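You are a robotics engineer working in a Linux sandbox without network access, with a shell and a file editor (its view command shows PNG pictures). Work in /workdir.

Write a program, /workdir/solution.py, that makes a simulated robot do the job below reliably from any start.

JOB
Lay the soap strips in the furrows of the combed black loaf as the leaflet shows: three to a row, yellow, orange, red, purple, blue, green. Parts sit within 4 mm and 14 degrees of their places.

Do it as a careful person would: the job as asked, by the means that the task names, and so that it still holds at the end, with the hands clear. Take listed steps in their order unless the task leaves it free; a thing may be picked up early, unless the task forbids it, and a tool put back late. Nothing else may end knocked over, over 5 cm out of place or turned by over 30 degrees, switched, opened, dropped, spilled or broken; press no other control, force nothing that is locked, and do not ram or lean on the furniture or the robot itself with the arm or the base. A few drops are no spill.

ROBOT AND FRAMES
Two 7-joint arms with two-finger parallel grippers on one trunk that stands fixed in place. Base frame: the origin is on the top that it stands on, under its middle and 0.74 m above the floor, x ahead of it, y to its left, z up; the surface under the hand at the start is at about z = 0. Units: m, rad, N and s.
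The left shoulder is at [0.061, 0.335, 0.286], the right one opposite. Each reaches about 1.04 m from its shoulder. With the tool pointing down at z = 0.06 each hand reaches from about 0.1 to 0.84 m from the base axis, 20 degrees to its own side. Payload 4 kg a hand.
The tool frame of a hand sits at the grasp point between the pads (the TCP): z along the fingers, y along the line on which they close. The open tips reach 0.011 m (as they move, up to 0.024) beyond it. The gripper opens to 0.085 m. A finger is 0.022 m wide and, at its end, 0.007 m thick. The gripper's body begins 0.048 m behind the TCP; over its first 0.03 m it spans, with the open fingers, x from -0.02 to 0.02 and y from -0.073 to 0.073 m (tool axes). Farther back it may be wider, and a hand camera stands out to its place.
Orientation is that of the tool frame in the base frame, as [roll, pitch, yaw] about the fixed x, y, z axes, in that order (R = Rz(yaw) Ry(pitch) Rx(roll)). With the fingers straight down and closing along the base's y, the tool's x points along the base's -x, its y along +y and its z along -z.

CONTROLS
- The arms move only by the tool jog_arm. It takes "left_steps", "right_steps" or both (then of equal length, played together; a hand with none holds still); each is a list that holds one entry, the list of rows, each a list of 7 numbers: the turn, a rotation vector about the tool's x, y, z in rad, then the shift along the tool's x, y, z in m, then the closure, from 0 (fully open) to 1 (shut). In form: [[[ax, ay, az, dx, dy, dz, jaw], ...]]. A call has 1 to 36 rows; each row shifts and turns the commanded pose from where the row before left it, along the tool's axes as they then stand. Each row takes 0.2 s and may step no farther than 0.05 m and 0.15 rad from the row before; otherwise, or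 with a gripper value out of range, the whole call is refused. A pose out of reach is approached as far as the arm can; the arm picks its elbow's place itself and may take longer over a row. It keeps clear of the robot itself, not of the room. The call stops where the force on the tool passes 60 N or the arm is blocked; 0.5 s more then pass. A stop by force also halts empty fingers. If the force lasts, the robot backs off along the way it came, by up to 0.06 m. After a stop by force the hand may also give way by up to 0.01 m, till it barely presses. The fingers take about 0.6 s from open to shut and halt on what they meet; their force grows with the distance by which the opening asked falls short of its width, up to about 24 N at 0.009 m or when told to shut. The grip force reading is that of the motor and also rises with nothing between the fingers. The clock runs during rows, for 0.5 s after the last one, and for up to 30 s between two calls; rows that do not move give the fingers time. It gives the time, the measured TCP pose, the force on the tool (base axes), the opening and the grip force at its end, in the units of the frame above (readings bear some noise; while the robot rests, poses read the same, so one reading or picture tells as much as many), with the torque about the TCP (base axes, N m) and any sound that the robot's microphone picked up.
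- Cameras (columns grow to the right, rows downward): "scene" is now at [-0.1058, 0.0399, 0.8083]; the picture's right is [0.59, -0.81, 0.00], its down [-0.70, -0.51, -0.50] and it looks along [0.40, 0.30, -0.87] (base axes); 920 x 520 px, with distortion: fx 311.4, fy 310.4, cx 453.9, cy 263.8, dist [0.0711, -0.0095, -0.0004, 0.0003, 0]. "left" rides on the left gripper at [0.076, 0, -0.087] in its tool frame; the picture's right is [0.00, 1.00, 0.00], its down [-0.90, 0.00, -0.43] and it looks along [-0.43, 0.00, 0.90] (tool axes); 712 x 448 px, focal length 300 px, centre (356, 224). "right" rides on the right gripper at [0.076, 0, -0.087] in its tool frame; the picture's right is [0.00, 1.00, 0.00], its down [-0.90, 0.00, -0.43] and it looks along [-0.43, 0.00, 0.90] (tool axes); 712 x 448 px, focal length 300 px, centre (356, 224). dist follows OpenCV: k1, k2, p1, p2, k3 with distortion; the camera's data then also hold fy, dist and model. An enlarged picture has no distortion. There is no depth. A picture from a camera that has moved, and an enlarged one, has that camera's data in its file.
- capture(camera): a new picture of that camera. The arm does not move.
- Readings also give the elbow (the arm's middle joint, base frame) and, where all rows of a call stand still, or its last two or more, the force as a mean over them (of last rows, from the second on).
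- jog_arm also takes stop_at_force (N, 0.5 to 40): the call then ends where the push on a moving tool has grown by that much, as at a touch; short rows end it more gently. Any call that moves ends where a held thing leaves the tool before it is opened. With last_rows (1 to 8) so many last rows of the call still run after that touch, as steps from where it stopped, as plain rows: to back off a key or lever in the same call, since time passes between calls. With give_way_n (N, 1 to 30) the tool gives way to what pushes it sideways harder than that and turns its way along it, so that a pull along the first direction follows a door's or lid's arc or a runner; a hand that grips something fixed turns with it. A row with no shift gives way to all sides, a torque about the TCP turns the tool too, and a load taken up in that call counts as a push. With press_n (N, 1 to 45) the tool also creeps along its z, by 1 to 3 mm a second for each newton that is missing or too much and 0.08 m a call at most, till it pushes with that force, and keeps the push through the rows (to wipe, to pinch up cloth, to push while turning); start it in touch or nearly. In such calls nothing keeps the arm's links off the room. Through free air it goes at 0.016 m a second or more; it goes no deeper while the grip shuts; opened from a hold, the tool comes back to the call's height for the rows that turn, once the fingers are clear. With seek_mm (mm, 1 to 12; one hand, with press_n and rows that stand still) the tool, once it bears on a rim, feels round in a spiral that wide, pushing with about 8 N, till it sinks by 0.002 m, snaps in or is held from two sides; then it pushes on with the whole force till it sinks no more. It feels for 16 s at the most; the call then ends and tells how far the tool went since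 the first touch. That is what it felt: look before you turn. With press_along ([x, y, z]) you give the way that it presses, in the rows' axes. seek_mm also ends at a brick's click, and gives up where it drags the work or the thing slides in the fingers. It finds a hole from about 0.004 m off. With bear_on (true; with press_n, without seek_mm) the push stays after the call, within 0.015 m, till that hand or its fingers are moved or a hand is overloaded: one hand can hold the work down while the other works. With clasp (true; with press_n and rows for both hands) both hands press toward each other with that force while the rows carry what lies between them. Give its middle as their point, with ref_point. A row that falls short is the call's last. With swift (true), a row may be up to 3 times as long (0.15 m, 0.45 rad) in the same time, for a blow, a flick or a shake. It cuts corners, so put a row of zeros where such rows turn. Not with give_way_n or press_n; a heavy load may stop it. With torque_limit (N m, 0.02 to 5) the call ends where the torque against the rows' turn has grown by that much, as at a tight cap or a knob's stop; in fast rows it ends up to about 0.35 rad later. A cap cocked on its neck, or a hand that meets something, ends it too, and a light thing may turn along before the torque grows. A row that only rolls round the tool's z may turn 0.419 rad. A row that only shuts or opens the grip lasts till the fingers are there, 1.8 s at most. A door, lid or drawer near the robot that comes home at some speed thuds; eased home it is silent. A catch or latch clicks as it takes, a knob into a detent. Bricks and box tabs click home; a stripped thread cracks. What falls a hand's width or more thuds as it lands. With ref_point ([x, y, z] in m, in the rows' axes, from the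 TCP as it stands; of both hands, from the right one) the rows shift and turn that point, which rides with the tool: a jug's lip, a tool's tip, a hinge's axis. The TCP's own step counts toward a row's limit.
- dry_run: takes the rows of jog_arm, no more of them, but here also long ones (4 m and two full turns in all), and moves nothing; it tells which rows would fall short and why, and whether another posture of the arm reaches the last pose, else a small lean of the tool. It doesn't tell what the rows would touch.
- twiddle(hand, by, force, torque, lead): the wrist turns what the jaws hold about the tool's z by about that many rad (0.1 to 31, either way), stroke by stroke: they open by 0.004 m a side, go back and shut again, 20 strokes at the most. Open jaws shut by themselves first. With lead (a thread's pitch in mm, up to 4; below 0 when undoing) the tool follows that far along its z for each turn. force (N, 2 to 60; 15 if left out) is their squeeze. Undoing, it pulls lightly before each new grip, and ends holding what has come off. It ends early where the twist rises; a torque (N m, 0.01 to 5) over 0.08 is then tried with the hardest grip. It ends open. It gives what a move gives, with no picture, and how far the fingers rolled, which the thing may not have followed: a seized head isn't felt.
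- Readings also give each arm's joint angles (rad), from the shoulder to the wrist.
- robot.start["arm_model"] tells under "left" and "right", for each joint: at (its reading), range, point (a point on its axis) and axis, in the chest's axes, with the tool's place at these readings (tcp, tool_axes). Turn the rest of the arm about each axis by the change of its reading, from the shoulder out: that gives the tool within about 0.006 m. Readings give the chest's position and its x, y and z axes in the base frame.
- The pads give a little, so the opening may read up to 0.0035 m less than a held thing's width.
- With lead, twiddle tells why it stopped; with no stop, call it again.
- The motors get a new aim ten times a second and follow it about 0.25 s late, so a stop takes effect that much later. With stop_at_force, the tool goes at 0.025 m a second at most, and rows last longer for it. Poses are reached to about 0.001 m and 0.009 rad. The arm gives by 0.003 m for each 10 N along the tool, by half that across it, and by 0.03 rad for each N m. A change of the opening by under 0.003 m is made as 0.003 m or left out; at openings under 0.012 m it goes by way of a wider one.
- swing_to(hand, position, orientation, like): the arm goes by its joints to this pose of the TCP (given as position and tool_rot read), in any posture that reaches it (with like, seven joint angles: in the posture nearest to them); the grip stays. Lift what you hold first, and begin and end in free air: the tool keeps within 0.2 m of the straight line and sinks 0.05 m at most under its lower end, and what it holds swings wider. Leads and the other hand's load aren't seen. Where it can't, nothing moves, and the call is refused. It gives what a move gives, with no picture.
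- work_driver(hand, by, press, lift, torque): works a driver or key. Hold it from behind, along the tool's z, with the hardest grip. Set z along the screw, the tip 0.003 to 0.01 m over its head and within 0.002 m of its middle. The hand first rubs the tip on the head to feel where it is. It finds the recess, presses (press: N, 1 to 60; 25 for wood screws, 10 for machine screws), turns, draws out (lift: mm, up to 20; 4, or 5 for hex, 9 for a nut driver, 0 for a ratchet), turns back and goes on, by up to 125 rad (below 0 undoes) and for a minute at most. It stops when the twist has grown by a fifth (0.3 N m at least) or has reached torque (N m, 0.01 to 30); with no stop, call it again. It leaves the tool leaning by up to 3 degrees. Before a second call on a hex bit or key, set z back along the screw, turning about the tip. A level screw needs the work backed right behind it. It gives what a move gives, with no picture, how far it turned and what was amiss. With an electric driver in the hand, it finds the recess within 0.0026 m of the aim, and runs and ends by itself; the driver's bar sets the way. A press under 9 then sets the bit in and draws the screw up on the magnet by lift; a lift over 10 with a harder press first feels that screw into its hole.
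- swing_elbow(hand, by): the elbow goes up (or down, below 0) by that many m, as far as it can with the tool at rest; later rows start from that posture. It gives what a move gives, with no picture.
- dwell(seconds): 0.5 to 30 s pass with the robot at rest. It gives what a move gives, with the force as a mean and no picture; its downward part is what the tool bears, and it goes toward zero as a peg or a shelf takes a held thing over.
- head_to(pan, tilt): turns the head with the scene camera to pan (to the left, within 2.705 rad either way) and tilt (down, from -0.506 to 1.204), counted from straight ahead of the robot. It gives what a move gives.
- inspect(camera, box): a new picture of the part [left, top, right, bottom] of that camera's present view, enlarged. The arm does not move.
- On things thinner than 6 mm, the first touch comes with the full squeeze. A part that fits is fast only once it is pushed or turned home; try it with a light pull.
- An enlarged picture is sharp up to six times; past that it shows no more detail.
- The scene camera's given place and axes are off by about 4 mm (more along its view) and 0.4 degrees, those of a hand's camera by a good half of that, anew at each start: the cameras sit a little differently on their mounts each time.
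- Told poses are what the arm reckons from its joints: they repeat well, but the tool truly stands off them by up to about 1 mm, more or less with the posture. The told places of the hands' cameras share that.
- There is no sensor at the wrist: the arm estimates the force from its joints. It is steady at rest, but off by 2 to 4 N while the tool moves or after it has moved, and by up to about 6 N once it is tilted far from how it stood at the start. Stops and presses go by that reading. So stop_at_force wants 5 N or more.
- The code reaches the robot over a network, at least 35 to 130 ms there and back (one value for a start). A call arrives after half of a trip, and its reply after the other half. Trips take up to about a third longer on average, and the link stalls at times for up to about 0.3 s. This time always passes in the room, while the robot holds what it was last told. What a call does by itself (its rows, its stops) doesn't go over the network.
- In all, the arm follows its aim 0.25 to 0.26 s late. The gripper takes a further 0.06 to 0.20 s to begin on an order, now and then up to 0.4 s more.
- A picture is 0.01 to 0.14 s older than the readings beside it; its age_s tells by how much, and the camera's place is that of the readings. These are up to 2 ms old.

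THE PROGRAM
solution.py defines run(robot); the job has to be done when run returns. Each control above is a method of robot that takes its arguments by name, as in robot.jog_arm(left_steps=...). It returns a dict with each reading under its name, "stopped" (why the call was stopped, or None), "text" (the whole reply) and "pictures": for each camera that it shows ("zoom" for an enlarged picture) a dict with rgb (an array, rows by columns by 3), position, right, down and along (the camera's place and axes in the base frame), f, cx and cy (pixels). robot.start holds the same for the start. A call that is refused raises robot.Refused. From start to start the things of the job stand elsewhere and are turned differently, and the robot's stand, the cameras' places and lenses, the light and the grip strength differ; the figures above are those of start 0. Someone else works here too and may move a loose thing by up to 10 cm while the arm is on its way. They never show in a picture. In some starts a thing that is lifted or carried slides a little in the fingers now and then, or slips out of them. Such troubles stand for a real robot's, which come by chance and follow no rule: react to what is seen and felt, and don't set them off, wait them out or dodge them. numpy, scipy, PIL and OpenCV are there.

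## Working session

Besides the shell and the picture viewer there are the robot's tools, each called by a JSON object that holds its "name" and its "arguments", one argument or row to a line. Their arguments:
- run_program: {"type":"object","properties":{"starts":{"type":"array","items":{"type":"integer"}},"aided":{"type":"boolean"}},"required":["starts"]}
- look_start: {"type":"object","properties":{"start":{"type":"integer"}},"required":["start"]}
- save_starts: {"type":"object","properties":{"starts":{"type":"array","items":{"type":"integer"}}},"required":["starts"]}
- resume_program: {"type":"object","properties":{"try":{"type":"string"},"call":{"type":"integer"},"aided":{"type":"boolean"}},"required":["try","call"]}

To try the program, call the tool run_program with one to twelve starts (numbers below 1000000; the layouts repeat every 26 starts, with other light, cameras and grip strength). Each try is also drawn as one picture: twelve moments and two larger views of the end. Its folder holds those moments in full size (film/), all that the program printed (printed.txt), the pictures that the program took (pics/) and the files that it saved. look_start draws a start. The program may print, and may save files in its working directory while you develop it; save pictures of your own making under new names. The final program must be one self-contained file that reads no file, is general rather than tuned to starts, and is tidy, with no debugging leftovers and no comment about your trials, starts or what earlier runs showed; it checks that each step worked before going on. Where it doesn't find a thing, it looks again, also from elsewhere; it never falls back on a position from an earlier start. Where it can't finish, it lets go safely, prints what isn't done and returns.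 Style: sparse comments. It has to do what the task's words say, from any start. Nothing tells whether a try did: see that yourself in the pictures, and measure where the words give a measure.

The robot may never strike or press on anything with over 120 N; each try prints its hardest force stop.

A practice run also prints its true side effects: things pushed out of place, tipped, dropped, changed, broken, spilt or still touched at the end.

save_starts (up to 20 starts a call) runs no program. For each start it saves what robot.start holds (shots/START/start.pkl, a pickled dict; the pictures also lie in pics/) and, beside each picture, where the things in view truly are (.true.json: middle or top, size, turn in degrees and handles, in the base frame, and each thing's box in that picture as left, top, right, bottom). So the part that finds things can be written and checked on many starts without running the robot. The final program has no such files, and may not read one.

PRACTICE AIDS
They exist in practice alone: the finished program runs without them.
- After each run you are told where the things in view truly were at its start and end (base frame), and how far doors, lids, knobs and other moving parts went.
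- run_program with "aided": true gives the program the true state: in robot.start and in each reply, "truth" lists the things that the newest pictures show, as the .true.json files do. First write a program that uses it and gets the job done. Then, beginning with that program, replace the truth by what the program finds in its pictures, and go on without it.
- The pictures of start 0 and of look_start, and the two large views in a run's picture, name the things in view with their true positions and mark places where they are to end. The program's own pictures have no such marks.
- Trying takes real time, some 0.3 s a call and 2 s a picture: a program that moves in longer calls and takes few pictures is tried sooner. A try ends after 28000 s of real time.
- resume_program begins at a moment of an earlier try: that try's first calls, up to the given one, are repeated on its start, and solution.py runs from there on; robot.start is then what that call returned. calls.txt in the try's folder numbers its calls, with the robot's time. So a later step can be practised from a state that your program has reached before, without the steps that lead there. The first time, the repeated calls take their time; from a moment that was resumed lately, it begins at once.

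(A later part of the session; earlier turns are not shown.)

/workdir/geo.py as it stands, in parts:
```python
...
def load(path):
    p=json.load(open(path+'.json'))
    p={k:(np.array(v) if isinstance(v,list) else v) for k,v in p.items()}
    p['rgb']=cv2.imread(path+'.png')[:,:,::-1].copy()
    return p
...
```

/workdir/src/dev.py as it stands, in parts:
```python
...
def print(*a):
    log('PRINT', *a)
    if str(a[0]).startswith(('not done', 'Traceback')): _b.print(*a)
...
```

```bash
cd /workdir && sed -n 1,430p src/d_job.py
```

```text
# ---------------------------------------------------------------- the job

def tool_at(tips):
    """Tool poses, fingers down, from frames at the fingertips."""
    return tips @ DOWN @ frame(z=-TIP)


def grip_table(offsets, pitches, rolls):
    """Grips in a strip's frame, the strip as it then sits in the tool, and what each costs."""
    offset, pitch, roll, flip = grid(offsets, deg(pitches), deg(rolls), (0, np.pi))
    z = np.maximum(GRIP_Z, 0.003 + 0.009 * np.sin(abs(pitch)) + (OPEN / 2 + 0.0076) * np.sin(abs(roll)))
    grips, level = (tool_at(frame(offset, 0, z, pitch=pitch, roll=r) @ frame(yaw=flip)) for r in (roll, 0))
    return grips, inv(level), 40 * abs(offset) + 3 * abs(pitch) + 6 * abs(roll)


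UPRIGHT_GRIPS = grip_table((0, -0.012, 0.012, -0.023, 0.023), (0,), (0, -5, 5, -10, 10))
LEANING_GRIPS = grip_table((0, -0.016, 0.016, -0.032, 0.032), (-12, 12, -24, 24, -36, 36, -48, 48), (0, -8, 8))
PLAIN_GRIPS = grip_table((0,), (0,), (0,))
END_GRIPS = grip_table((0, -0.03, 0.03), (0, -24, 24, -42, 42), (0,))


SLOTS = list(itertools.product(range(6), range(3)))


def colour_of(slot):
    return list(COLOURS)[slot[0]]


class Strip:
    def __init__(self, colour, tumbled):
        self.colour, self.tumbled = colour, tumbled
        self.pose, self.scale, self.whole = None, np.inf, False
        self.stamp, self.checked, self.failures = -1, False, 0


class Job:
    def __init__(self, robot):
        self.robot = robot
        self.arms = [Arm(robot, 'left'), Arm(robot, 'right')]
        self.mould = self.bench = None
        self.strips, self.laid, self.placers = [], set(), []
        self.tumbled = set()   # colours whose latest strip to leave a hand may lie the wrong way up
        self.cells = self.seen = self.weights = None
        self.outlooks, self.pictures = {}, 0
        self.falls, self.searches, self.regrips = [], 0, 0

    @property
    def wary(self):
        """Whether a hold that cannot be measured well is still worth a new grip."""
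        return self.regrips < 3

    # -- the room

    def fixtures(self):
        solids = MAST + [arm.column for arm in self.arms]
        if self.mould is None:
            return solids + [Solid(frame(), 0.1, 1, -1.2, 1.2, 0, 0.12), Solid(frame(), -1, 1, -0.68, -2, 0, 2)]
        solids += mould_solids(self.mould) + bench_solids(self.bench)
        if self.laid:
            solids.append(Solid(self.mould, -0.043, 0.043, -0.146, 0.146, 0, FLOOR_Z + HEIGHT))
        return solids

    def solids(self, without=None):
        return self.fixtures() + [strip_solid(s.pose) for s in self.strips if s is not without]

    def seat(self, slot, mould=None):
        return (self.mould if mould is None else mould) @ frame(FURROWS[slot[0]], SEATS[slot[1]], FLOOR_Z, np.pi / 2)

    # -- getting about

    def other(self, arm):
        return self.arms[arm is self.arms[0]]

    def travel(self, arm, goal, q, then=()):
        """Take a hand to the goal, if it can get there and on through the legs in then."""
        if not self.other(arm).parked:
            self.park(self.other(arm))
        return self.go(arm, goal, q, then)

    def go(self, arm, goal, q, then=()):
        for legs in itertools.islice(arm.route(goal, q, self.solids() + self.other(arm).body()), 5):
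            if arm.can(legs + list(then)):
                arm.follow(legs)
                return True
        return False

    def park(self, arm):
        x, out, z, yaw = grid((0.16, 0.26), (0.46, 0.34, 0.22), (0.33, 0.4), deg(np.arange(0, 360, 30)))
        poses = frame(x, arm.base[1] + out * np.sign(arm.base[1]), z, yaw) @ DOWN
        q, ok = arm.solve(poses)
        ok &= arm.room(poses, self.fixtures(), SPAN, q=q) > 0.025
        order = np.argsort(arm.effort(q) + 0.3 * abs(q[:, 6]) - 8 * out + 99 * ~ok)
        if not any(self.go(arm, poses[i], q[i]) for i in order[:4]):
            arm.move(raised(arm.pose, max(0, 0.36 - arm.pose[2, 3])))
            self.swing(arm, poses[order[0]], q[order[0]])
        arm.parked = True

    def swing(self, arm, pose, q):
        try:
            arm.read(self.robot.swing_to(
                hand=arm.side, position=pose[:3, 3].tolist(), like=q.tolist(),
                orientation=Rotation.from_matrix(pose[:3, :3]).as_euler('xyz').tolist()))
        except self.robot.Refused as refusal:
            raise Trouble(f'{arm.side} arm cannot swing: {refusal}')

    def switch_cost(self, arm):
        return 0.0 if self.other(arm).parked else 2.0

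    # -- the mould

    def find_mould(self):
        picture = self.robot.start['pictures']['scene']
        for pan in (0.0, 0.6, -0.6, 0.3, None):
            score, pose = spot_mould(View(picture), (0.42, 0.0), (0.22, 0.75), deg(np.arange(-30, 31, 2)))
            if score > 1.3:
                self.mould = self.bench = pose
                break
            if pan is None:
                raise Trouble('the loaf was not found')
            for arm in self.arms:
                if not arm.parked:
                    self.park(arm)
            self.robot.head_to(pan=pan, tilt=1.05)
            picture = self.robot.capture(camera='scene')['pictures']['scene']
        corners, self.placers = np.stack([self.seat(slot) for slot in itertools.product((0, 5), (0, 2))]), []
        for arm in sorted(self.arms, key=lambda arm: np.linalg.norm(arm.base - pose[:2, 3])):
            ok = [arm.solve(tool_at(raised(corners @ turn, z)))[1] for turn in (np.eye(4), FLIP) for z in (0.01, 0.1)]
            if np.all(np.reshape(ok, (2, 2, 4)).all(1).any(0)):
                self.placers.append(arm)
        if not self.placers:
            raise Trouble('the loaf is out of reach')
        views = self.calibrate(self.placers[0])
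        self.bench = self.mould
        x, y = grid(np.arange(-0.45, 0.31, 0.03), np.arange(-0.57, 0.58, 0.03))
        cells = apply(self.bench, np.c_[x, y, np.full(len(x), 0.012)])
        free = clearance(cells[:, None], 0, self.fixtures()) > 0.008
        self.cells, self.seen = cells[free], np.zeros(free.sum(), bool)
        self.weights = np.where((np.hypot(x, y) < 0.42) & (x < 0.17) & (abs(y) < 0.37), 1, 0.1)[free]
        for view in views:
            self.take_stock(self.placers[0], view)

    def calibrate(self, arm):
        """Measure the mould and this hand's camera against each other, from several sides."""
        x, y, z, yaw = np.array([(0.0, 0.05, 0.26, -90), (-0.02, -0.08, 0.18, 90), (0.0, -0.05, 0.26, 90),
                                 (0.02, 0.08, 0.18, -90), (-0.04, 0.0, 0.24, 180), (0.04, 0.0, 0.3, 20)]).T
        poses = self.mould @ frame(x, y, z, deg(yaw)) @ DOWN
        q, ok = arm.solve(poses)
        order = [i for i in np.argsort(q[:, 6] * -np.sign(arm.q[6] or 1)) if ok[i]]
        views = [arm.view() for i in order if self.travel(arm, poses[i], q[i])]
        if len(views) < 3:
            raise Trouble(f'the {arm.side} hand cannot look round the loaf')
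        arm.cast = np.median([view.cast() for view in views], 0)
        widest = max(views, key=lambda view: view.shows(apply(self.mould, RIM_POINTS)).sum())
        _, rough = spot_mould(widest, self.mould[:2, 3], (0.025, 0.025), heading(self.mould) + deg(np.arange(-3, 4)))
        mould, mount, _, agree = fit_rim(views, rough, np.zeros(6), (0.007, 0.004, 0.002))
        if agree < 0.5:
            raise Trouble('the rim of the mould could not be measured')
        self.mould, arm.mount, arm.calibrated = mould, mount, True
        for view in views:
            view.balance(arm.cast)
        return views

    def check_mould(self, arm, view):
        """The mould's pose as this picture has it; it is looked for anew if it has gone."""
        mould, _, expected, agree = fit_rim([view], self.mould, windows=(0.004 if arm.calibrated else 0.007, 0.002))
        if expected > 80 and agree < 0.2:
            self.refind_mould(arm)
            raise Trouble('the mould was not where it had been')
        return mould

    def refind_mould(self, arm):
        arm.move(raised(arm.pose, max(0, 0.24 - arm.pose[2, 3])))
        for arm in [arm] if arm.held is not None else self.placers:
            for z, yaw in ((0.33, 180), (0.33, 90), (0.33, -90), (0.33, 20)):
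                pose = self.mould @ frame(z=z, yaw=deg(yaw)) @ frame(0.04) @ DOWN
                (q,), (ok,) = arm.solve(pose[None])
                if not (ok and self.travel(arm, pose, q)):
                    continue
                view = arm.view()
                _, rough = spot_mould(view, self.mould[:2, 3], (0.12, 0.12), heading(self.mould) + deg(np.arange(-40, 41, 2)))
                mould, _, expected, agree = fit_rim([view], rough)
                if expected > 100 and agree > 0.6:
                    self.mould, self.outlooks = mould, {}
                    return

    # -- the strips on the bench

    def observe(self, arm):
        view = arm.view()
        self.check_mould(arm, view)
        self.take_stock(arm, view)
        return view

    def take_stock(self, arm, view):
        self.pictures += 1
        screens = self.fixtures() + self.other(arm).body()
        if arm.held is not None:
            screens.append(strip_solid(arm.pose @ arm.held))
        hidden = view.hidden(screens, HEIGHT / 2)
        self.seen |= view.shows(self.cells, screens, 20) & (np.linalg.norm(self.cells - view.eye, axis=1) < 0.55)
        for fit in sorted(find_strips(view, hidden, self.tumbled), key=lambda fit: -fit.shown):
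            known = [s for s in self.strips if s.colour == fit.colour and apart(s.pose, fit.pose)[0] < 0.025]
            strip = min(known, key=lambda s: apart(s.pose, fit.pose)[0], default=Strip(fit.colour, fit.colour in self.tumbled))
            if strip.stamp == self.pictures:
                continue
            if not known:
                self.strips.append(strip)
            strip.stamp = self.pictures
            changed = known and fit.whole and (np.array(apart(strip.pose, fit.pose)) > (0.008, 0.1)).any()
            close = fit.scale < 0.0011 and (fit.whole or strip.failures > 1 and fit.shown > 0.5)
            if changed or close or (fit.whole, -fit.scale) >= (strip.whole, -strip.scale):
                turned = known and np.cos(heading(strip.pose) - heading(fit.pose)) < 0
                strip.pose = fit.pose @ FLIP if turned else fit.pose
                strip.scale, strip.whole, strip.checked = fit.scale, fit.whole, close
        for strip in list(self.strips):
            spine = apply(strip.pose, SPINE)
            if strip.stamp != self.pictures and view.shows(spine).all() and np.linalg.norm(spine[5] - view.eye) < 0.5:
                if not (view.silhouette(apply(strip.pose, SHAPE), 3) & hidden).any():
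                    self.forget(strip)

    def forget(self, strip):
        self.strips.remove(strip)
        self.doubt(strip.pose, 0.16)

    def doubt(self, pose, radius):
        self.seen &= np.linalg.norm(self.cells[:, :2] - pose[:2, 3], axis=1) > radius
        self.outlooks = {}

    def outlook(self, arm, points, spacing, heights):
        """Tool poses round some points, and which of the points the camera would see from each."""
        low, high = points[:, :2].min(0) - 0.1, points[:, :2].max(0) + 0.1
        x, y, z, yaw, pitch = grid(np.arange(low[0], high[0], spacing), np.arange(low[1], high[1], spacing),
                                   heights, deg(np.arange(0, 360, 45)) + heading(self.bench), deg((0, 25, -20)))
        poses = frame(x, y, z, yaw, pitch) @ DOWN @ frame(*-CAMERA[:3, 3])
        local = apply(inv(poses @ CAMERA), points)
        a, b, c = local.transpose(2, 0, 1)
        span = np.linalg.norm(local, axis=-1)
        shown = (abs(a) < c) & (b > -0.64 * c) & (b < 0.06 * c) & (span < np.minimum(0.53, 1.6 * z[:, None]))
        keep = np.flatnonzero(shown.any(1) & (np.hypot(x - arm.base[0], y - arm.base[1]) < 0.85))
        q, ok = arm.solve(poses[keep])
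        keep, q = keep[ok], q[ok]
        i, j = np.nonzero(shown[keep])
        eyes = np.c_[x, y, z][keep][i]
        for s in self.fixtures():
            clear = ~s.blocks(eyes, points[j] - eyes, 0.006)
            i, j, eyes = i[clear], j[clear], eyes[clear]
        shown = np.zeros((len(keep), len(points)), bool)
        shown[i, j] = True
        return SimpleNamespace(arm=arm, poses=poses[keep], q=q, shown=shown, span=span[keep].mean(1))

    def look_from_best(self, outlooks, merits):
        """The picture from the best viewpoint that can be reached; those tried are struck off."""
        merit, which, index = (np.concatenate(part) for part in zip(
            *[(m, np.full(len(m), k), np.arange(len(m))) for k, m in enumerate(merits)]))
        refusals = 0
        for n in np.argsort(-merit)[:150]:
            o, i = outlooks[which[n]], index[n]
            if merit[n] <= 0 or refusals > 10:
                break
            o.shown[i] = False
            if o.arm.room(o.poses[i, None], self.solids(), OPEN, o.arm.held, o.q[i, None])[0] > 0.025:
                o.arm.opening = OPEN if o.arm.held is None else 0.0
                if self.travel(o.arm, o.poses[i], o.q[i]):
                    return self.observe(o.arm)
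                refusals += 1
        return None

    def look_at(self, strip, arm):
        points = apply(strip.pose, SHAPE[[0, 8, 16, 24, 4, 12, 20, 28]])
        outlooks = [self.outlook(a, points, 0.045, (0.2, 0.27)) for a in (arm, self.other(arm))]
        jitter = np.random.default_rng(self.pictures)
        self.look_from_best(outlooks, [
            o.shown.mean(1) ** 8 / (o.arm.effort(o.q) + 15 * o.span + self.switch_cost(o.arm) + 4 * (o.arm is not arm)
                                    + min(strip.failures, 3) * jitter.random(len(o.q))) for o in outlooks])
        strip.failures += not strip.checked

    def missing(self, colour):
        return 3 - sum(colour_of(slot) == colour for slot in self.laid) - sum(s.colour == colour for s in self.strips)

    def look_further(self):
        """Look at a part of the bench that has not been seen; whether there was one."""
        arms = [arm for arm in self.arms if arm.held is not None] or self.arms
        for arm in arms:
            if arm not in self.outlooks:
                self.outlooks[arm] = self.outlook(arm, self.cells, 0.1, (0.28, 0.38))
        outlooks = [self.outlooks[arm] for arm in arms]
        gains = [o.shown @ (self.weights * ~self.seen) for o in outlooks]
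        return self.look_from_best(outlooks, [(gain > 0.25) * gain / (2 + o.arm.effort(o.q) + self.switch_cost(o.arm))
                                              for o, gain in zip(outlooks, gains)]) is not None

    def survey(self, enough):
        for _ in range(16):
            if enough() or not self.look_further():
                break
        return enough()

    # -- choosing what to do

    def grips(self, pose, arms, table, solids, margin=MARGIN):
        """Grips of a table that fit a strip at this pose, cheapest first."""
        options = []
        for arm in arms:
            poses = pose @ table[0]
            q, ok = arm.solve(poses)
            which = np.flatnonzero(ok)
            room = arm.room(poses[which], solids, OPEN, q=q[which]) if len(which) else []
            for i, gap in zip(which, room):
                if gap >= margin:
                    cost = table[2][i] + 200 * max(0, 0.014 - gap) + 0.5 * arm.effort(q[i]) + self.switch_cost(arm)
                    options.append(SimpleNamespace(arm=arm, grip=table[0][i], held=table[1][i], q=q[i], gap=gap,
                                                   cost=cost + 3 * max(0, abs(q[i, 6]) - 2.5) + 3 * max(0, 0.4 - q[i, 5])))
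        return sorted(options, key=lambda option: option.cost)

    def way_out(self, option, pose, solids):
        """Find the straight way by which the hand comes to a grip and leaves with the strip."""
        arm, at = option.arm, pose @ option.grip
        lying = clearance(apply(pose, SPINE)[None], WIDTH / 2, solids)[0]
        back = -at[:3, 2]
        for away in (back, np.array([0, 0, 1.0]), (back + [0, 0, 1]) / 2):
            hover = shifted(at, 0.09 * away)
            (q,), (ok,) = arm.solve(hover[None])
            way = line(at, hover)[::3]
            if (ok and abs(q - option.q).max() < 1 and arm.room(way, solids, OPEN).min() >= MARGIN
                    and clearance(apply(way @ inv(option.grip), SPINE), WIDTH / 2, solids).min() >= min(0.003, lying - 0.0005)):
                option.away, option.hover, option.q_hover = 0.09 * away, hover, q
                return True
        return False

    def options(self, strip, lay=True):
        """Workable grips on a strip, cheapest first; those marked direct can lay it at once."""
        solids = self.solids(without=strip)
        for table in (UPRIGHT_GRIPS, LEANING_GRIPS):
            options = self.grips(strip.pose, self.arms, table, solids)
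            for option in options:
                option.level = lay and option.grip[2, 2] < -0.9999
                option.direct = option.level and option.arm in self.placers
                option.cost += 6 * (not option.direct) + 2 * strip.failures
            jitter = np.random.default_rng(strip.failures).random(len(options)) * 2 * min(strip.failures, 4)
            for i in np.argsort([option.cost for option in options] + jitter)[:60]:
                if self.way_out(options[i], strip.pose, solids):
                    yield options[i]

    def can_grip(self, pose, arms, table, solids, margin):
        return any(self.way_out(option, pose, solids) for option in self.grips(pose, arms, table, solids, margin)[:6])

    # -- handling a strip

    def screened(self, strip, tool):
        eye = (tool @ CAMERA)[:3, 3]
        return any(s.blocks(eye, apply(strip.pose, SHAPE) - eye, 0.005).any() for s in self.fixtures())

    def lower(self, arm, goal, away, guarded):
        """Go down a straight way, feeling for contact over the last part."""
        if guarded < away[2]:
            arm.move(shifted(goal, away * guarded / away[2]))
        arm.move(goal, 0.01, stop_at_force=10)

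    def close_on(self, arm, strip, held):
        arm.grip(0.0)
        if not 0.0105 < arm.width < 0.018:
            raise Trouble(f'the fingers found no {strip.colour} strip between them')
        arm.held, arm.load = held if held[0, 0] > 0 else held @ FLIP, strip

    def release(self, arm, opening, away):
        arm.held = None
        self.tumbled = self.tumbled - {arm.load.colour} | ({arm.load.colour} if arm.load.tumbled else set())
        arm.grip(opening)
        arm.move(shifted(arm.pose, away))

    def pick(self, strip, lay=True):
        """Take up a strip. Returns the grip used, or None if things have to be planned anew."""
        for option in itertools.islice(self.options(strip, lay), 14):
            arm, screened = option.arm, self.screened(strip, option.hover)
            if screened and not strip.checked:
                return self.look_at(strip, arm)
            arm.opening = OPEN
            if self.travel(arm, option.hover, option.q_hover, [line(option.hover, strip.pose @ option.grip)]):
                break
        else:
            return self.drag(strip)
        planned, view = strip.pose, self.observe(arm)
        if strip not in self.strips or (np.array(apart(planned, strip.pose)) > (0.006, 0.09)).any():
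            return None
        if not strip.checked:
            return self.look_at(strip, arm)
        option.posture = None
        if strip.tumbled and option.level and not screened:
            option.posture = posture(arm.close_up(view, apply(strip.pose, SHAPE)), strip.colour, strip.pose)
        goal, solids = strip.pose @ option.grip, self.solids(without=strip)
        gap = arm.room(line(goal, shifted(goal, option.away))[::3], solids, OPEN).min()
        strip.failures += 1
        if gap < MARGIN - 0.001:
            return None
        for other in self.strips:
            other.checked = False
        if gap < 0.012:
            arm.move(shifted(goal, option.away))
        self.lower(arm, goal, option.away, 0.02 if gap > 0.012 else 0.07)
        arm.settle(goal, 0.0008)
        self.close_on(arm, strip, option.held)
        self.strips.remove(strip)
        option.width = arm.width
        if arm.width > 0.0138:
            strip.tumbled = True
        elif option.posture and option.posture.upright:
            strip.tumbled = False
        option.direct = option.direct and not strip.tumbled and self.measure_hold(arm)
        arm.move(shifted(arm.pose, option.away))
        return option

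    def measure_hold(self, arm):
        """Measure how the strip sits in the fingers, still on the bench; whether it can be laid so."""
        view, lying = arm.view(), arm.pose @ arm.held
        lying[2, 3] = 0
        mask = view.mask(arm.load.colour) & view.silhouette(apply(lying, SHAPE * (1.2, 1.4, 1)))
        front, rear = strip_ends(view, arm.load.colour, lying)
        if mask.sum() < 300 or not abs(front - rear) < 0.003:
            return not self.wary
        fit = fit_strip([Outline(view, mask, np.zeros_like(mask), lying)], lying)
        arm.held = inv(arm.pose) @ lying @ frame((front + rear) / 2, (inv(lying) @ fit.pose)[1, 3])
        return True

    def check_hold(self, arm, view, width):
        """Follow a slide of the strip along the fingers; whether it is still held well enough to lay."""
        along = slide(view, arm.load.colour, arm.pose @ arm.held)
        if abs(along) > 0.0012:
            arm.held = arm.held @ frame(along)
        return abs(arm.width - width) < 0.0006 and not (self.wary and np.isnan(along))
```

```bash
cd /workdir && sed -n 431,841p src/d_job.py
```

```text
    def turn_over(self, option):
        """Give the held strip a quarter turn toward upright, and put it down."""
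        arm = option.arm
        taker = self.hand_over(arm, np.sign(option.posture.top @ (arm.pose @ arm.held)[:3, 1]))
        taker.load.tumbled = not (option.posture.on_side and 0.014 < option.width < 0.0151)
        self.set_down(taker)

    def hand_over(self, arm, side):
        """Pass the held strip to the other hand, which comes at it from this side (+1 or -1 along its y)."""
        taker, solids = self.other(arm), self.solids()
        turned = arm.held @ frame(z=WIDTH / 2, roll=-side * np.pi / 2) @ frame(z=-HEIGHT / 2)
        spots = self.cells[self.weights == 1][::3]
        spots = spots[clearance(spots[:, None], 0, mould_solids(self.mould), 0.1) > 0.08]
        spot, z, yaw, lean = grid(np.arange(len(spots)), (0.1, 0.17, 0.24), deg(np.arange(0, 360, 30)), deg((30, 45, 60)))
        gives = frame(*spots[spot, :2].T, z, yaw, roll=side * lean) @ inv(arm.held)
        q, ok = arm.solve(gives)
        gives, q, z = gives[ok], q[ok], z[ok]
        gripped = inv(arm.held)[0, 3]
        grip = tool_at(frame(gripped - np.copysign(0.03, gripped), 0, 0.005, np.array([0, np.pi])))
        takes = ((gives @ turned)[:, None] @ grip).reshape(-1, 4, 4)
        back = frame(z=-0.09)
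        q_take, ok = taker.solve(takes @ back)
        q, z = np.repeat(q, 2, 0), np.repeat(z, 2)
        strain = sum(np.maximum(0, np.abs(a[:, 3:] - (1.4, 0, 1.1, 0)) - (0.8, 1.5, 0.6, 2.4)).sum(1) for a in (q, q_take))
        between = np.linalg.norm(arm.links(q)[:, None] - taker.links(q_take)[:, :, None], axis=-1).min((1, 2))
        ok &= between > 0.22
        order = np.flatnonzero(ok)[np.argsort((8 * strain + 8 * z - 10 * between + 0.3 * arm.effort(q))[ok])]
        tries = 0
        for i in order[:300]:
            give, take = gives[i // 2], takes[i]
            ways = [(a, np.stack([T, T @ back]), *a.solve(np.stack([T, T @ back]), seed))
                    for a, T, seed in ((arm, give, q[i]), (taker, take, q_take[i]))]
            if not all(ok.all() and a.room(poses, solids, OPEN, q=joints).min() > 0.025 for a, poses, joints, ok in ways):
                continue
            tries += 1
            taker.opening = OPEN
            if tries > 6:
                break
            if (self.travel(arm, give, q[i], [line(give, give @ back)])
                    and self.go(taker, take @ back, q_take[i], [line(take @ back, take)])):
                take = arm.pose @ turned @ grip[i % 2]
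                taker.move(take, 0.015)
                taker.settle(take)
                self.close_on(taker, arm.load, inv(taker.pose) @ arm.pose @ turned)
                self.release(arm, OPEN, -0.09 * arm.pose[:3, 2])
                return taker
        raise Trouble('the hands cannot meet')

    def lay(self, option, slot):
        """Carry the held strip in from the bare side to its seat. Returns False if it has to be gripped anew."""
        arm = option.arm
        tips = FLOOR_Z + HEIGHT + 0.0011 if slot[0] else RIM_Z + 0.0025

        def way_in(mould, turn, out):
            aim = self.seat(slot, mould) @ turn @ inv(arm.held)
            goal = tool_at(frame(*aim[:2, 3], tips, heading(aim @ DOWN)))
            above = raised(goal, FLOOR_Z + 0.029 - tips)
            return shifted(above, -(FURROWS[slot[0]] + out) * mould[:3, 0]), above, goal

        ways, outs = (np.eye(4), FLIP) * 3, np.repeat((0.08, 0.06, 0.04), 2)
        gates = np.stack([way_in(self.mould, turn, out)[0] for turn, out in zip(ways, outs)])
        q, ok = arm.solve(gates)
        for i in np.argsort(arm.effort(q) + 2 * (abs(q[:, 6]) > 2.6) - 40 * outs):
            gate, above, goal = way_in(self.mould, ways[i], outs[i])
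            if ok[i] and self.travel(arm, gate, q[i], [line(gate, above), line(above, goal)]):
                break
        else:
            return False
        view = arm.view()
        mould = self.check_mould(arm, view)
        if self.wary and apart(self.seat(slot, mould), self.seat(slot))[0] > 0.0025:
            arm.calibrated = False
        if not (arm.calibrated and self.check_hold(arm, view, option.width)):
            return False
        _, above, goal = way_in(mould, ways[i], outs[i])
        arm.follow([line(arm.pose, above), line(above, goal)], 0.025)
        if not self.check_hold(arm, arm.view(), option.width):
            arm.follow([line(arm.pose, above), line(above, gate)], 0.02)
            return False
        arm.settle(way_in(mould, ways[i], outs[i])[2], 0.0005)
        self.release(arm, LOOSE, [0, 0, 0.085] + (arm.pose @ arm.held - arm.pose)[:3, 3] * (1, 1, 0) - 0.028 * arm.pose[:3, 0])
        if not self.seat_well(arm, slot, self.seat(slot, mould)):
            self.tidy_loaf()
        return True

    def spots(self, arm, solids, fussy):
        """Free places for the held strip, with the way down to them; if fussy, only those good to lay it from."""
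        cell, yaw = grid(np.flatnonzero(self.seen), deg(np.arange(0, 360, 30)))
        spots = frame(*self.cells[cell, :2].T, 0, yaw)
        free = clearance(apply(spots, SPINE), 0, solids, 0.04)
        unknown = np.linalg.norm(self.cells[:, None] - self.cells[~self.seen], axis=-1).min(1, initial=1)
        keep = (free > 0.022) & (unknown[cell] > 0.05) & ((self.weights[cell] > 0.5) | (not fussy))
        spots, free, grip = spots[keep], free[keep], inv(arm.held)
        q, ok = arm.solve(spots @ grip)
        cost = 0.5 * arm.effort(q) + 3 * np.linalg.norm(spots[:, :2, 3] - self.mould[:2, 3], axis=1) - 60 * free
        for i in np.flatnonzero(ok)[np.argsort(cost[ok])][:250]:
            way = SimpleNamespace(arm=arm, grip=grip, q=q[i], goal=raised(spots[i] @ grip, 0.001))
            if arm.room(spots[i, None] @ grip, solids, OPEN, q=q[i, None])[0] < 0.008:
                continue
            grips = self.grips(spots[i], self.placers, PLAIN_GRIPS, solids, 0.012) if fussy else ()
            if (not fussy or any(abs(o.q[6]) < 2.7 and o.q[5] > 0.35 for o in grips)) and self.way_out(way, spots[i], solids):
                yield way

    def set_down(self, arm, keep_clear=()):
        """Put the held strip on a free spot of the bench."""
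        for fussy in (True, True, True, False, False):
            for way in itertools.islice(self.spots(arm, self.solids() + list(keep_clear), fussy), 6):
                if self.travel(arm, way.hover, way.q_hover, [line(way.hover, way.goal)]):
                    self.lower(arm, way.goal, way.away, 0.02)
                    self.release(arm, OPEN, way.away)
                    self.observe(arm)
                    return
            if not self.look_further() and not fussy:
                self.park(arm)
        raise Trouble('there is no free spot to put a strip down')

    def drags(self, strip):
        """Straight drags, fingertips on the strip, to where it can be gripped; the best first."""
        fixtures, others = self.fixtures(), [s for s in self.strips if s is not strip]
        along = np.add.outer((90, -90), (0, -2, 2, -4.5, 4.5, -8, 8)).ravel()
        angles = np.r_[heading(self.bench) + deg(np.r_[along, np.arange(0, 360, 30)]), heading(strip.pose) + np.array([0, np.pi])]
        steps = np.arange(0, 0.3, 0.02)
        yaw, lean, at, aside = grid(deg(np.arange(0, 360, 30)) + heading(self.bench), deg((0, -2.5, 4, 7)), (0, -0.022, 0.022), (0, -0.004, 0.004))
        touch = apply(strip.pose, np.c_[at, aside, np.full(len(at), HEIGHT - 0.003)])
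        hands = tool_at(frame(*touch.T, yaw, lean))
        room = self.arms[0].room(hands, fixtures, 0.0)
        bother = 3 * abs(lean) + 15 * abs(at) + 100 * abs(aside)
        margin = np.clip(room.max() - 0.001, 0.0015, MARGIN)
        plans = []
        for angle in angles:
            moves = steps[:, None] * [np.cos(angle), np.sin(angle), 0]
            poses = shifted(np.tile(strip.pose, (len(steps), 1, 1)), moves)
            spines = apply(poses, SPINE)
            free = clearance(spines, WIDTH / 2, fixtures)
            alive, least = np.flatnonzero(room > margin), room.copy()
            for k, move in list(enumerate(moves))[1:]:
                if free[k] < min(0.004, free[0] - 0.0005) or not len(alive):
                    break
                least[alive] = np.minimum(least[alive], self.arms[0].room(shifted(hands[alive], move), fixtures, 0.0))
                alive = alive[least[alive] > margin]
                if not len(alive):
                    break
                blockers = [s for s in others if clearance(spines[:k + 1], WIDTH / 2, [strip_solid(s.pose)]).min() < 0.012]
                costs = bother[alive] + 400 * np.maximum(0, 0.012 - least[alive])
                plan = dict(move=move, goal=poses[k], blockers=blockers, hands=hands[alive[np.argsort(costs)]],
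                            lane=[strip_solid(T) for T in poses[:k + 1]])
                plans.append(SimpleNamespace(**plan, final=True, cost=8 * steps[k] + 4 * len(blockers) + costs.min()))
                if k == 1:
                    eased = self.arms[0].room(shifted(hands, move), fixtures, 0.0).max()
                    if eased > room.max() + 0.001:
                        plans.append(SimpleNamespace(**plan, final=False, cost=100 - 1000 * eased + 4 * len(blockers)))
        for plan in sorted(plans, key=lambda plan: plan.cost):
            solids = fixtures + [strip_solid(s.pose) for s in others if s not in plan.blockers]
            if plan.final and not self.can_grip(plan.goal, self.arms, END_GRIPS, solids, 0.009):
                continue
            for arm in sorted(self.arms, key=lambda arm: (not arm.calibrated, self.switch_cost(arm))):
                stops = [raised(plan.hands, 0.13), plan.hands, shifted(plan.hands, plan.move), raised(shifted(plan.hands, plan.move), 0.13)]
                q, ok = arm.solve(stops[0])
                for stop in stops[1:]:
                    ok &= arm.solve(stop, q)[1]
                for i in np.flatnonzero(ok)[:2]:
                    legs = [line(a[i], b[i]) for a, b in zip(stops, stops[1:])]
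                    if arm.room(np.concatenate(legs[::2])[::3], solids, 0.0).min() > margin:
                        yield SimpleNamespace(**vars(plan), arm=arm, q=q[i], legs=legs)

    def drag(self, strip):
        """Draw a strip out of a spot that is too tight for the fingers."""
        for plan in itertools.islice(self.drags(strip), 40):
            arm = plan.arm
            if plan.blockers:
                option = self.pick(plan.blockers[0], lay=False)
                return option and self.set_down(option.arm, plan.lane)
            if not strip.checked:
                return self.look_at(strip, arm)
            arm.opening = 0.0
            if self.travel(arm, plan.legs[0][0], plan.q, plan.legs):
                break
        else:
            strip.failures += 1
            self.look_at(strip, self.placers[0])
            raise Trouble(f'a {strip.colour} strip lies out of reach')
        planned = strip.pose
        self.observe(arm)
        if strip in self.strips and apart(planned, strip.pose)[0] < 0.003:
            self.stroke(arm, plan.legs[0][-1], plan.move, 0.13)
            strip.pose, strip.checked, strip.whole = plan.goal, False, False
            self.observe(arm)

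    def stroke(self, arm, touch, move, height):
        """Press the shut fingertips on a strip, draw it along slowly and go up again."""
        self.lower(arm, raised(touch, 0.007), np.array([0, 0, height - 0.007]), 0.7 * height)
        arm.follow([line(arm.pose, touch), line(touch, shifted(touch, move))], 0.003)
        arm.move(raised(shifted(touch, move), height), 0.02)

    # -- the strips on the loaf

    def hover_over(self, pose):
        """Bring a hand over a strip on the loaf, ready to look at it, press on it or grip it."""
        hovers = tool_at(frame(*pose[:2, 3], pose[2, 3] + 0.1, heading(pose) + np.array([0, np.pi])))
        for arm in sorted(self.placers, key=lambda arm: (not arm.calibrated, self.switch_cost(arm))):
            q, ok = arm.solve(hovers)
            for i in np.argsort(arm.effort(q)):
                arm.opening = NARROW
                if ok[i] and self.travel(arm, hovers[i], q[i], [line(hovers[i], raised(hovers[i], -0.09))]):
                    return arm
        raise Trouble('a strip on the loaf is out of reach')

    def shove(self, arm, pose, move):
        arm.grip(0.0)
        self.stroke(arm, tool_at(frame(*pose[:2, 3], pose[2, 3] + HEIGHT - 0.003, heading(arm.pose @ DOWN))), move, 0.085)
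        arm.grip(NARROW)

    def seat_well(self, arm, slot, seat):
        """With a hand over it: see that a strip lies in its seat, and draw it along the furrow if need be."""
        seat = seat if seat[:3, 0] @ arm.pose[:3, 0] > 0 else seat @ FLIP
        for nudges in range(3):
            view = arm.view()
            self.check_mould(arm, view)
            if not covers(view, colour_of(slot), seat):
                self.laid.discard(slot)
                return False
            self.laid.add(slot)
            ends = strip_ends(view, colour_of(slot), seat)
            off = min(ends[np.isfinite(ends)], key=abs, default=0)
            if abs(off) < 0.0028 or nudges == 2:
                return True
            self.shove(arm, seat @ frame(off), -off * seat[:3, 0])

    def overlook(self):
        """Two pictures of the whole loaf, taken well apart."""
        points = apply(self.mould, rectangle((0.06, 0.15), 0.114))
        outlooks = [self.outlook(arm, points, 0.05, (0.32, 0.38)) for arm in self.placers if arm.calibrated] or \
                   [self.outlook(self.placers[0], points, 0.05, (0.32, 0.38))]
        views = []
        for _ in range(2):
            spread = [np.all([abs(((o.poses @ CAMERA)[:, :3, 3] - v.eye) @ self.mould[:3, 0]) > 0.09 for v in views], 0)
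                      for o in outlooks]
            views.append(self.look_from_best(outlooks, [
                o.shown.all(1) * far / (o.arm.effort(o.q) + 15 * o.span + 3 * self.switch_cost(o.arm))
                for o, far in zip(outlooks, spread)]))
            if views[-1] is None:
                raise Trouble('the loaf cannot be looked over')
        return views

    def tidy_loaf(self):
        """Check the strips that were laid, and deal with any that lies astray on the loaf."""
        for attempt in range(8):
            views = self.overlook()
            self.laid = {slot for slot in self.laid if any(covers(v, colour_of(slot), self.seat(slot)) for v in views)}
            for colour in (c for c in COLOURS if self.missing(c) > 0):
                seats = {slot: self.seat(slot) for slot in SLOTS if colour_of(slot) == colour}
                pose = find_astray(views, colour, self.mould, [seats[slot] for slot in seats if slot in self.laid])
                if pose is not None:
                    break
            else:
                return
            arm = self.hover_over(pose)
            for slot in set(seats) - self.laid:
                off = inv(seats[slot]) @ pose
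                if (np.abs(off[:3, 3]) < (0.015, 0.004, 0.009)).all() and apart(pose, seats[slot])[1] < 0.08:
                    lying = seats[slot] @ frame(off[0, 3])
                    if posture(arm.close_up(arm.view(), apply(lying, SHAPE)), colour, lying).upright:
                        if self.seat_well(arm, slot, seats[slot]):
                            break
            else:
                if attempt % 3 == 2 or not self.retrieve(arm, Strip(colour, True), pose):
                    bare = [FURROWS[row] for row in range(6) if not any(slot[0] == row for slot in self.laid)]
                    across = np.mean(bare or FURROWS[-1]) - (inv(self.mould) @ pose)[0, 3]
                    self.shove(arm, pose, np.copysign(0.016, across - 1e-6) * self.mould[:3, 0])

    def retrieve(self, arm, strip, pose):
        """Take a strip off the loaf to the bench; whether the fingers had room for that."""
        solids = loaf_solids(self.mould) + bench_solids(self.bench) + [
            capsule(*apply(self.seat(slot), SPINE[[0, -1]] * (1, 1, 1.1)), WIDTH / 2) for slot in self.laid]
        offset, z = grid((0, -0.015, 0.015, -0.03, 0.03), (GRIP_Z, 0.0075, 0.009))
        goals = tool_at(frame(*apply(pose, np.c_[offset, 0 * z, z]).T, heading(arm.pose @ DOWN)))
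        room = arm.room(goals, solids, NARROW)
        best = np.argmax(room.clip(max=0.002) - 0.02 * abs(offset) - 0.4 * z)
        if room[best] < -0.001:
            return False
        try:
            self.lower(arm, goals[best], np.array([0, 0, 0.09]), 0.03)
            arm.settle(goals[best], 0.0008)
        except Trouble:
            arm.move(raised(arm.pose, 0.001))
        try:
            self.close_on(arm, strip, inv(arm.pose) @ pose)
        except Trouble:
            arm.grip(NARROW)
        arm.move(raised(arm.pose, 0.08), 0.015)
        if arm.held is not None:
            self.set_down(arm)
        return True

    # -- the whole job

    def recover(self):
        """After trouble: draw the hands back, put down what they hold, and find what has fallen."""
        reply = self.robot.dwell(seconds=0.5)
        busy = [arm for arm in self.arms if not arm.parked or arm.held is not None]
        for arm in busy:
            arm.read(reply)
            if arm.held is not None and (arm.width < 0.006 or arm.pose[2, 3] < 0.06):
                self.tumbled.add(arm.load.colour)
                self.falls.append((arm.load.colour, arm.pose))
                arm.held = None
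        for arm in sorted(busy, key=lambda arm: arm.held is not None):
            if arm.held is None:
                arm.grip(OPEN if arm.width < 0.005 or arm.pose[2, 3] < 0.1 else arm.width + 0.004)
            if arm.pose[2, 3] < 0.17 or len(busy) > 1:
                arm.move(shifted(arm.pose, -0.08 * arm.pose[:3, 2]), 0.015)
        if self.cells is None:
            return
        for arm in busy:
            if arm.held is not None:
                self.set_down(arm)
        if busy and not busy[0].parked:
            self.observe(busy[0])

    def find_fallen(self):
        while self.falls:
            colour, where = self.falls.pop()
            if self.missing(colour) > 0:
                self.doubt(where, 0.25)
            if clearance(where[None, None, :3, 3] * (1, 1, 0), 0, mould_solids(self.mould), 0.1)[0] < 0.06:
                self.tidy_loaf()
            self.survey(lambda: self.missing(colour) <= 0)

    def attempt(self, step, *args):
        """Do a step; if it fails, get back to a safe state. Returns whether it ran through."""
        try:
            step(*args)
            return True
        except Exception as trouble:
            print(trouble)
        for _ in range(4):
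            try:
                self.recover()
                break
            except Exception as trouble:
                print(trouble)
        return False

    def search(self, colour):
        def enough():
            return any(s.colour == colour for s in self.strips)
        if not self.survey(enough):
            self.tidy_loaf()
        if not enough() and self.missing(colour) > 0:
            self.seen[:], self.outlooks = False, {}
        return self.survey(enough) if self.missing(colour) > 0 else enough()

    def advance(self, slot):
        """One step toward filling a slot."""
        self.find_fallen()
        for strip in [s for s in self.strips if s.failures > 6]:
            self.forget(strip)
        if slot in self.laid:
            return
        if not self.search(colour_of(slot)):
            self.searches += 1
            return
        strip = min((s for s in self.strips if s.colour == colour_of(slot)),
                    key=lambda s: next((o.cost for o in self.options(s)), 20 + 2 * s.failures))
        best = next(self.options(strip), None)
        if best and best.direct and not best.arm.calibrated:
            self.calibrate(best.arm)
        option = self.pick(strip)
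        if option and strip.tumbled and option.posture:
            self.turn_over(option)
        elif option and not (option.direct and option.arm.calibrated and self.lay(option, slot)):
            self.regrips += option.level and not strip.tumbled
            self.set_down(option.arm)

    def fill(self, slot):
        self.searches = self.regrips = 0
        for _ in range(30):
            if slot in self.laid or self.searches > 1:
                break
            self.attempt(self.advance, slot)

    def free_stuck(self):
        for _ in range(12):
            stuck = [s for s in self.strips if s.failures < 4 and not any(self.options(s))]
            if not stuck:
                break
            self.attempt(self.drag, stuck[0])

    def work(self):
        if not any(self.attempt(self.find_mould) for _ in range(3)):
            return
        self.attempt(self.survey, lambda: all(self.missing(colour) <= 0 for colour in COLOURS))
        self.free_stuck()
        for _ in range(2):
            for slot in SLOTS:
                self.fill(slot)
            self.attempt(self.tidy_loaf)
            if len(self.laid) == len(SLOTS):
                break


def run(robot):
    job = Job(robot)
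    job.work()
    for arm in job.arms:
        if arm.held is not None:
            job.attempt(job.set_down, arm)
        if not arm.parked:
            job.attempt(job.park, arm)
    for slot in sorted(set(SLOTS) - job.laid):
        print(f'not done: {colour_of(slot)} strip {slot[1] + 1} is not in its furrow')
```

```bash
cd /workdir && cat tp.py && cat rp.py && cat ed.py && nproc && free -g && python -m pyflakes --version
```

```text
# offline planner check on true layouts
import pickle,time,truth,build,sys
exec(build.s)
def setup(s):
    S=pickle.load(open(f'shots/{s}/start.pkl','rb')); job=Job(SimpleNamespace(start=S))
    job.mould=job.bench=frame(*truth.mould(s))
    corners=np.stack([job.seat(slot) for slot in itertools.product((0,5),(0,2))])
    for arm in job.arms:
        ok=[arm.solve(tool_at(raised(corners@turn,z)))[1] for turn in(np.eye(4),FLIP) for z in(.01,.1)]
        if np.all(np.reshape(ok,(2,2,4)).all(1).any(0)): job.placers.append(arm)
    job.arms[0].calibrated=True
    for c,x,y,a in truth.strips(s):
        t=Strip(c); t.pose=frame(x,y,0,deg(a)); job.strips.append(t)
    return job
if __name__=='__main__':
  for s in map(int,sys.argv[1:]):
    job=setup(s); t0=time.time(); out=[]
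    for t in job.strips:
        o=next(job.options(t),None); rel=np.round((inv(job.mould)@t.pose)[:2,3],3)
        if o is None:
            t1=time.time(); p=next(job.drags(t),None)
            out.append(f'\n   STUCK {t.colour} {rel} {np.degrees(heading(t.pose)):.0f} '+(f'drag {p.arm.side} {np.round(p.move[:2],3)} blockers {len(p.blockers)} cost {p.cost:.1f} {time.time()-t1:.1f}s' if p else 'NONE')+'\n  ')
        else: out.append(o.arm.side[0]+('' if o.direct else '*')+(f'({o.gap*1000:.0f})' if o.gap<.009 else '')+('' if abs(o.grip[0,2])<.01 else f'p{np.degrees(np.arcsin(o.grip[0,2])):.0f}'))
    print(s,len(job.placers),f'{time.time()-t0:.1f}s',*out)
# replay of saved views: V=views('020_start2'); v=mk(rec)
import pickle,glob,os,build,geo,pic,sys
exec(build.s)
np.set_printoptions(precision=4, suppress=True, linewidth=200)
def views(run):
    d=glob.glob(f'/workdir/runs/{run}')[0]; V=pickle.load(open(d+'/views.pkl','rb')); F=pic.files(run)
    for r in V: r['file']=F.get(r['n']); r['run']=run
    return [r for r in V if r['file']]
def mk(r):
    v=View(geo.load(r['file'][:-4]),r['pose'],r['mount'],r['width']); v.balance(r['cast']); return v
def at(V,n): return max((r for r in V if r['n']<=n),key=lambda r:r['n'])
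def crop(r,x0=286,x1=426,y0=100,y1=400,k=2):
    im=cv2.imread(r['file'])[y0:y1,x0:x1]; im=cv2.resize(im,None,fx=k,fy=k,interpolation=cv2.INTER_CUBIC)
    cv2.putText(im,f"{r['run'][-2:]}:{r['n']}",(2,14),0,.5,(255,0,255),1); return im
def sub(p,a,b,n=1):
    p='/workdir/src/'+p+'.py'; s=open(p).read(); assert s.count(a)>=1,(p,a); open(p,'w').write(s.replace(a,b) if n==0 else s.replace(a,b,n))
def between(p,a,b,new):
    p='/workdir/src/'+p+'.py'; s=open(p).read(); i=s.index(a); j=s.index(b,i) if b else len(s); open(p,'w').write(s[:i]+new+s[j:])
2
               total        used        free      shared  buff/cache   available
Mem:               3           0           3           0           0           3
Swap:              0           0           0
python3.13: No module named pyflakes
```

```bash
cd /workdir && sed -i 's/Strip(c)/Strip(c, False)/' tp.py && (python tp.py $(seq 0 12) > tp_a.txt 2>&1 & python tp.py $(seq 13 25) > tp_b.txt 2>&1 ; wait) ; cat tp_a.txt tp_b.txt
```

```text
0 1 5.2s l* l l l*p36 r* r* r* l(8) 
   STUCK red [ 0.101 -0.057] -67 drag left [ 0.   -0.16] blockers 0 cost 3.6 4.6s
   l l l(7) r* l l l
1 2 0.7s r*(5) r r l r l*p48 l r r(7) r l*(5) r*(4) r l r l
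2 2 3.1s r r* 
   STUCK yellow [-0.009  0.229] -12 drag left [-0.02  0.  ] blockers 0 cost 0.5 2.2s
   r r l*p48 l r r*p24 r*p-12 l l r l l l
3 1 4.0s r* l l* r* l l r* l 
   STUCK purple [0.118 0.117] -90 drag left [-0.017  0.01 ] blockers 0 cost 87.9 3.2s
   r* l*p-48 l l r*p-12 l r*
4 1 0.7s l l l*(5)p-47 r*(9) l r* l r*(4) r* l r* l*(4)p-12 l l l l*
5 1 0.6s l l* l l*(9) l l l* r* r* l r* r* l r* l r*
6 2 4.8s r(4) r l r(9) l l*(6) l r 
   STUCK red [ 0.112 -0.076] -86 drag left [-0.02  0.  ] blockers 0 cost 85.8 4.1s
   r l r(5) r(7) l(4) r l
7 1 3.7s l l 
   STUCK yellow [0.018 0.219] -3 drag left [-0.04  0.  ] blockers 1 cost 4.5 2.9s
   l r*(7)p12 r*(8)p47 r* l r*(5)p-24 l l l*p24 l r* l l
8 2 6.2s l r l l l l*(4) l r l r r* r r l 
   STUCK blue [ 0.002 -0.335] 1 drag left [0.   0.02] blockers 0 cost 0.2 5.6s
   l
9 1 5.8s l*(8) l l l* r*(5) 
   STUCK orange [ 0.105 -0.007] 100 drag left [-0.014  0.179] blockers 1 cost 9.0 5.0s
   r*p24 l*p-24 r* l l r*(9) l r* l r*
10 1 0.7s r*p12 l l l*p24 r* r* l(6) l*(4)p36 r* l l r* l r* r* l
11 2 0.8s l*p24 r r*p24 r l r*(7)p-48 l r l*(6) r r* r r l(7) l*(8)p47 l
12 1 0.6s r* l* l*p-47 r* l l(8) r* l(7) l r* r* r*(8) l l l* r*
13 1 0.6s r* l* l*(4) l* r*(5)p-12 l* r* r* l r* r* l* l r*(8) r* r*
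14 2 16.1s r 
   STUCK yellow [-0.147  0.299] 1 drag right [ 0.   -0.02] blockers 1 cost 4.2 9.7s
   l r r l r 
   STUCK red [0.098 0.04 ] 77 drag left [0.  0.2] blockers 1 cost 8.1 5.6s
   l r*(4) l r l* l*p48 r l
15 1 17.4s r*(4) l 
   STUCK orange [-0.142  0.144] -9 drag right [0.   0.02] blockers 0 cost 0.2 8.4s
   r* l*p36 l r*(5)p-12 l l* l r* 
   STUCK blue [-0.14   0.109] 0 drag right [-0.06  0.  ] blockers 0 cost 0.5 8.2s
   l l(8) l l*
16 1 3.1s r* l(5) 
   STUCK yellow [0.008 0.224] 1 drag left [-0.06  0.  ] blockers 0 cost 0.7 2.3s
   l r*p47 r* l r*p-24 r* l l(4) r* l l l l
17 2 3.5s r r* r r r l r r l 
   STUCK purple [-0.001  0.231] 171 drag left [-0.04  0.  ] blockers 0 cost 0.7 2.9s
   l r r r r l
18 1 0.7s l(7) l*(6)p-12 r* l l r*p12 r* l l* l l r* r*(4) l l r*
19 2 0.7s l r* r r* r l(5) l r r l* l*(8)p-24 r l*(7)p12 l(5) l l
20 2 0.6s r*(7) r* l(6) r r l*p48 l r l r l r r l l r*(6)
21 1 5.7s l* l l(5) l r*(4) r* l l* l*(5)p-24 
   STUCK purple [0.091 0.054] 92 drag left [ 0.   -0.24] blockers 0 cost 3.9 5.0s
   l l*p-24 l r* l r*
22 1 2.4s r*(5) l* 
   STUCK yellow [0.027 0.215] -6 drag left [0.04 0.  ] blockers 0 cost 0.7 1.8s
   r* l l l r* l l r*(5) r* l r* l l*
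23 1 4.5s l* l*p12 l l r*(6) r* l(7) l r* l*(4)p-12 
   STUCK purple [0.1   0.186] -102 drag left [-0.04   0.069] blockers 0 cost 4.5 3.7s
   r* l l*p36 l l
24 1 2.6s r* l 
   STUCK yellow [-0.012  0.212] -2 drag left [-0.12  0.  ] blockers 0 cost 1.3 2.0s
   r* r* r*p36 l(5) r*(7) l l l r* r*(7) l(8) l l
25 2 3.1s r(5) r* l* r r* l 
   STUCK red [ 0.059 -0.22 ] 8 drag left [-0.08  0.  ] blockers 0 cost 0.8 2.5s
   r l l(4) l*(4) r(5) r l l(4) l
```

```bash
cd /workdir && python - <<'E'
import pickle
R=pickle.load(open('roll.pkl','rb'))
print(type(R),len(R)); r=R[0]; print({k:(type(v).__name__, getattr(v,'shape',None) or v if k not in('truth','strips') else '..') for k,v in r.items()})
E
cat t3.py | head -40; cat src/x_hand.py
```

```text
<class 'list'> 326
{'n': ('int', 32), 'side': ('str', 'right'), 'pose': ('ndarray', (4, 4)), 'mount': ('ndarray', (6,)), 'width': ('float', 0.0255), 'cast': ('ndarray', (3,)), 'mould': ('ndarray', (4, 4)), 'bench': ('ndarray', (4, 4)), 'laid': ('dict', {}), 'held': ('NoneType', None), 'truth': ('list', '..'), 'box': ('list', [np.float64(332.8176010808848), np.float64(121.26252239923872), np.float64(368.7427120455545), np.float64(267.65301340523337)]), 'strips': ('list', '..'), 'kind': ('str', 'hover'), 'strip': ('ndarray', (4, 4)), 'colour': ('str', 'orange'), 'state': ('int', 0), 'file': ('str', '/workdir/runs/023_start0/pics/039_zoom.png'), 'run': ('str', '023_start0')}
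from rp import *
from scipy.ndimage import gaussian_filter
D=[r for r in pickle.load(open('roll.pkl','rb')) if r['kind']=='hover' and round(r['state']/45) in (0,4)]
S=[]
for r in D:
    v=mk(r); x,y=np.meshgrid(np.arange(-.04,.04,.00025),np.arange(-.004,.004,.00025),indexing='ij')
    u=v.project(apply(r['strip'],np.stack([x,y,0*x+.013],-1)))
    S.append(map_coordinates(v.rgb.sum(2),u[...,::-1].transpose(2,0,1),order=1))
up=np.array([r['state']<45 for r in D])
for a,b,c in ((3,8,4),(4,10,6),(6,14,6),(3,8,8),(2,5,4),(8,20,6)):
  for p in (50,65,75):
    F=np.array([np.percentile(np.abs(gaussian_filter(np.log(I+30),(a,c))-gaussian_filter(np.log(I+30),(b,c))),p)*100 for I in S])
    print(a,b,c,p,np.sort(F[up])[[0,1,2,5,26]].round(2),np.sort(F[~up])[[8,-3,-2,-1]].round(2))
CAP = 700
def zoom_on(arm, points):
    v = View(dict(rgb=np.zeros((448, 712, 3)), f=299.6, cx=356, cy=224, **dict(zip(('right', 'down', 'along', 'position'), (arm.pose @ arm.camera)[:3].T))), arm.pose, arm.mount)
    px = v.project(points); lo, hi = px.min(0) - 8, px.max(0) + 8
    return arm.view([max(lo[0], 0), max(lo[1], 0), min(hi[0], 712), min(hi[1], 448)])
def state(colour, pose):
    T = [t for t in things() if t['name'].startswith(colour) and np.linalg.norm(t['centre'][:2] - pose[:2, 3]) < .02]
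    return T[0]['tilt'] if T else None
_mh = Job.measure_hold
def mh(self, arm, colour):
    r = _mh(self, arm, colour); P = arm.pose @ arm.held
    VIEWS[-1].update(kind='plain', strip=P, colour=colour, state=state(colour, P))
    zoom_on(arm, apply(P, SHAPE)); VIEWS[-1].update(kind='grip', strip=P, colour=colour, state=state(colour, P))
    log('STATE', colour, state(colour, P), 'w', arm.width, r)
    return r
Job.measure_hold = mh
_ap = Job.approach
def ap(self, arm, strip):
    r = _ap(self, arm, strip)
    if r: zoom_on(arm, apply(strip.pose, SHAPE)); VIEWS[-1].update(kind='hover', strip=strip.pose, colour=strip.colour, state=state(strip.colour, strip.pose))
    return r
Job.approach = ap
def work(self):
    self.find_mould()
    self.survey(lambda: all(self.missing(colour) <= 0 for colour in COLOURS))
    rng = np.random.default_rng(int(abs(self.placers[0].mount[0]) * 1e7))
    for colour in rng.permutation(list(COLOURS)[:5]):
        strip = min((s for s in self.strips if s.colour == colour), key=lambda s: next((o.cost for o in self.options(s)), 99))
        for turn in range(7):
            try:
                before = list(self.strips); option = self.pick(strip)
                if not option:
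                    if strip not in self.strips: break
                    continue
                arm = option.arm
                if option.direct:
                    tilt = VIEWS[-1]['state']; side = rng.choice([-1, 1]); VIEWS[-1].update(turn=side)
                    if tilt is not None and tilt < 20 and turn > 2: self.set_down(arm); break
                    arm = self.hand_over(arm, side)
                self.set_down(arm)
            except Trouble as t:
                print(t); self.recover()
            new = [s for s in self.strips if s.colour == colour and (s not in before or s is strip)]
            if not new: break
            strip = new[0]; log('  now', desc(strip), state(colour, strip.pose))
    for slot in itertools.product(range(6), range(3)): self.laid[slot] = 1
Job.work = work
```

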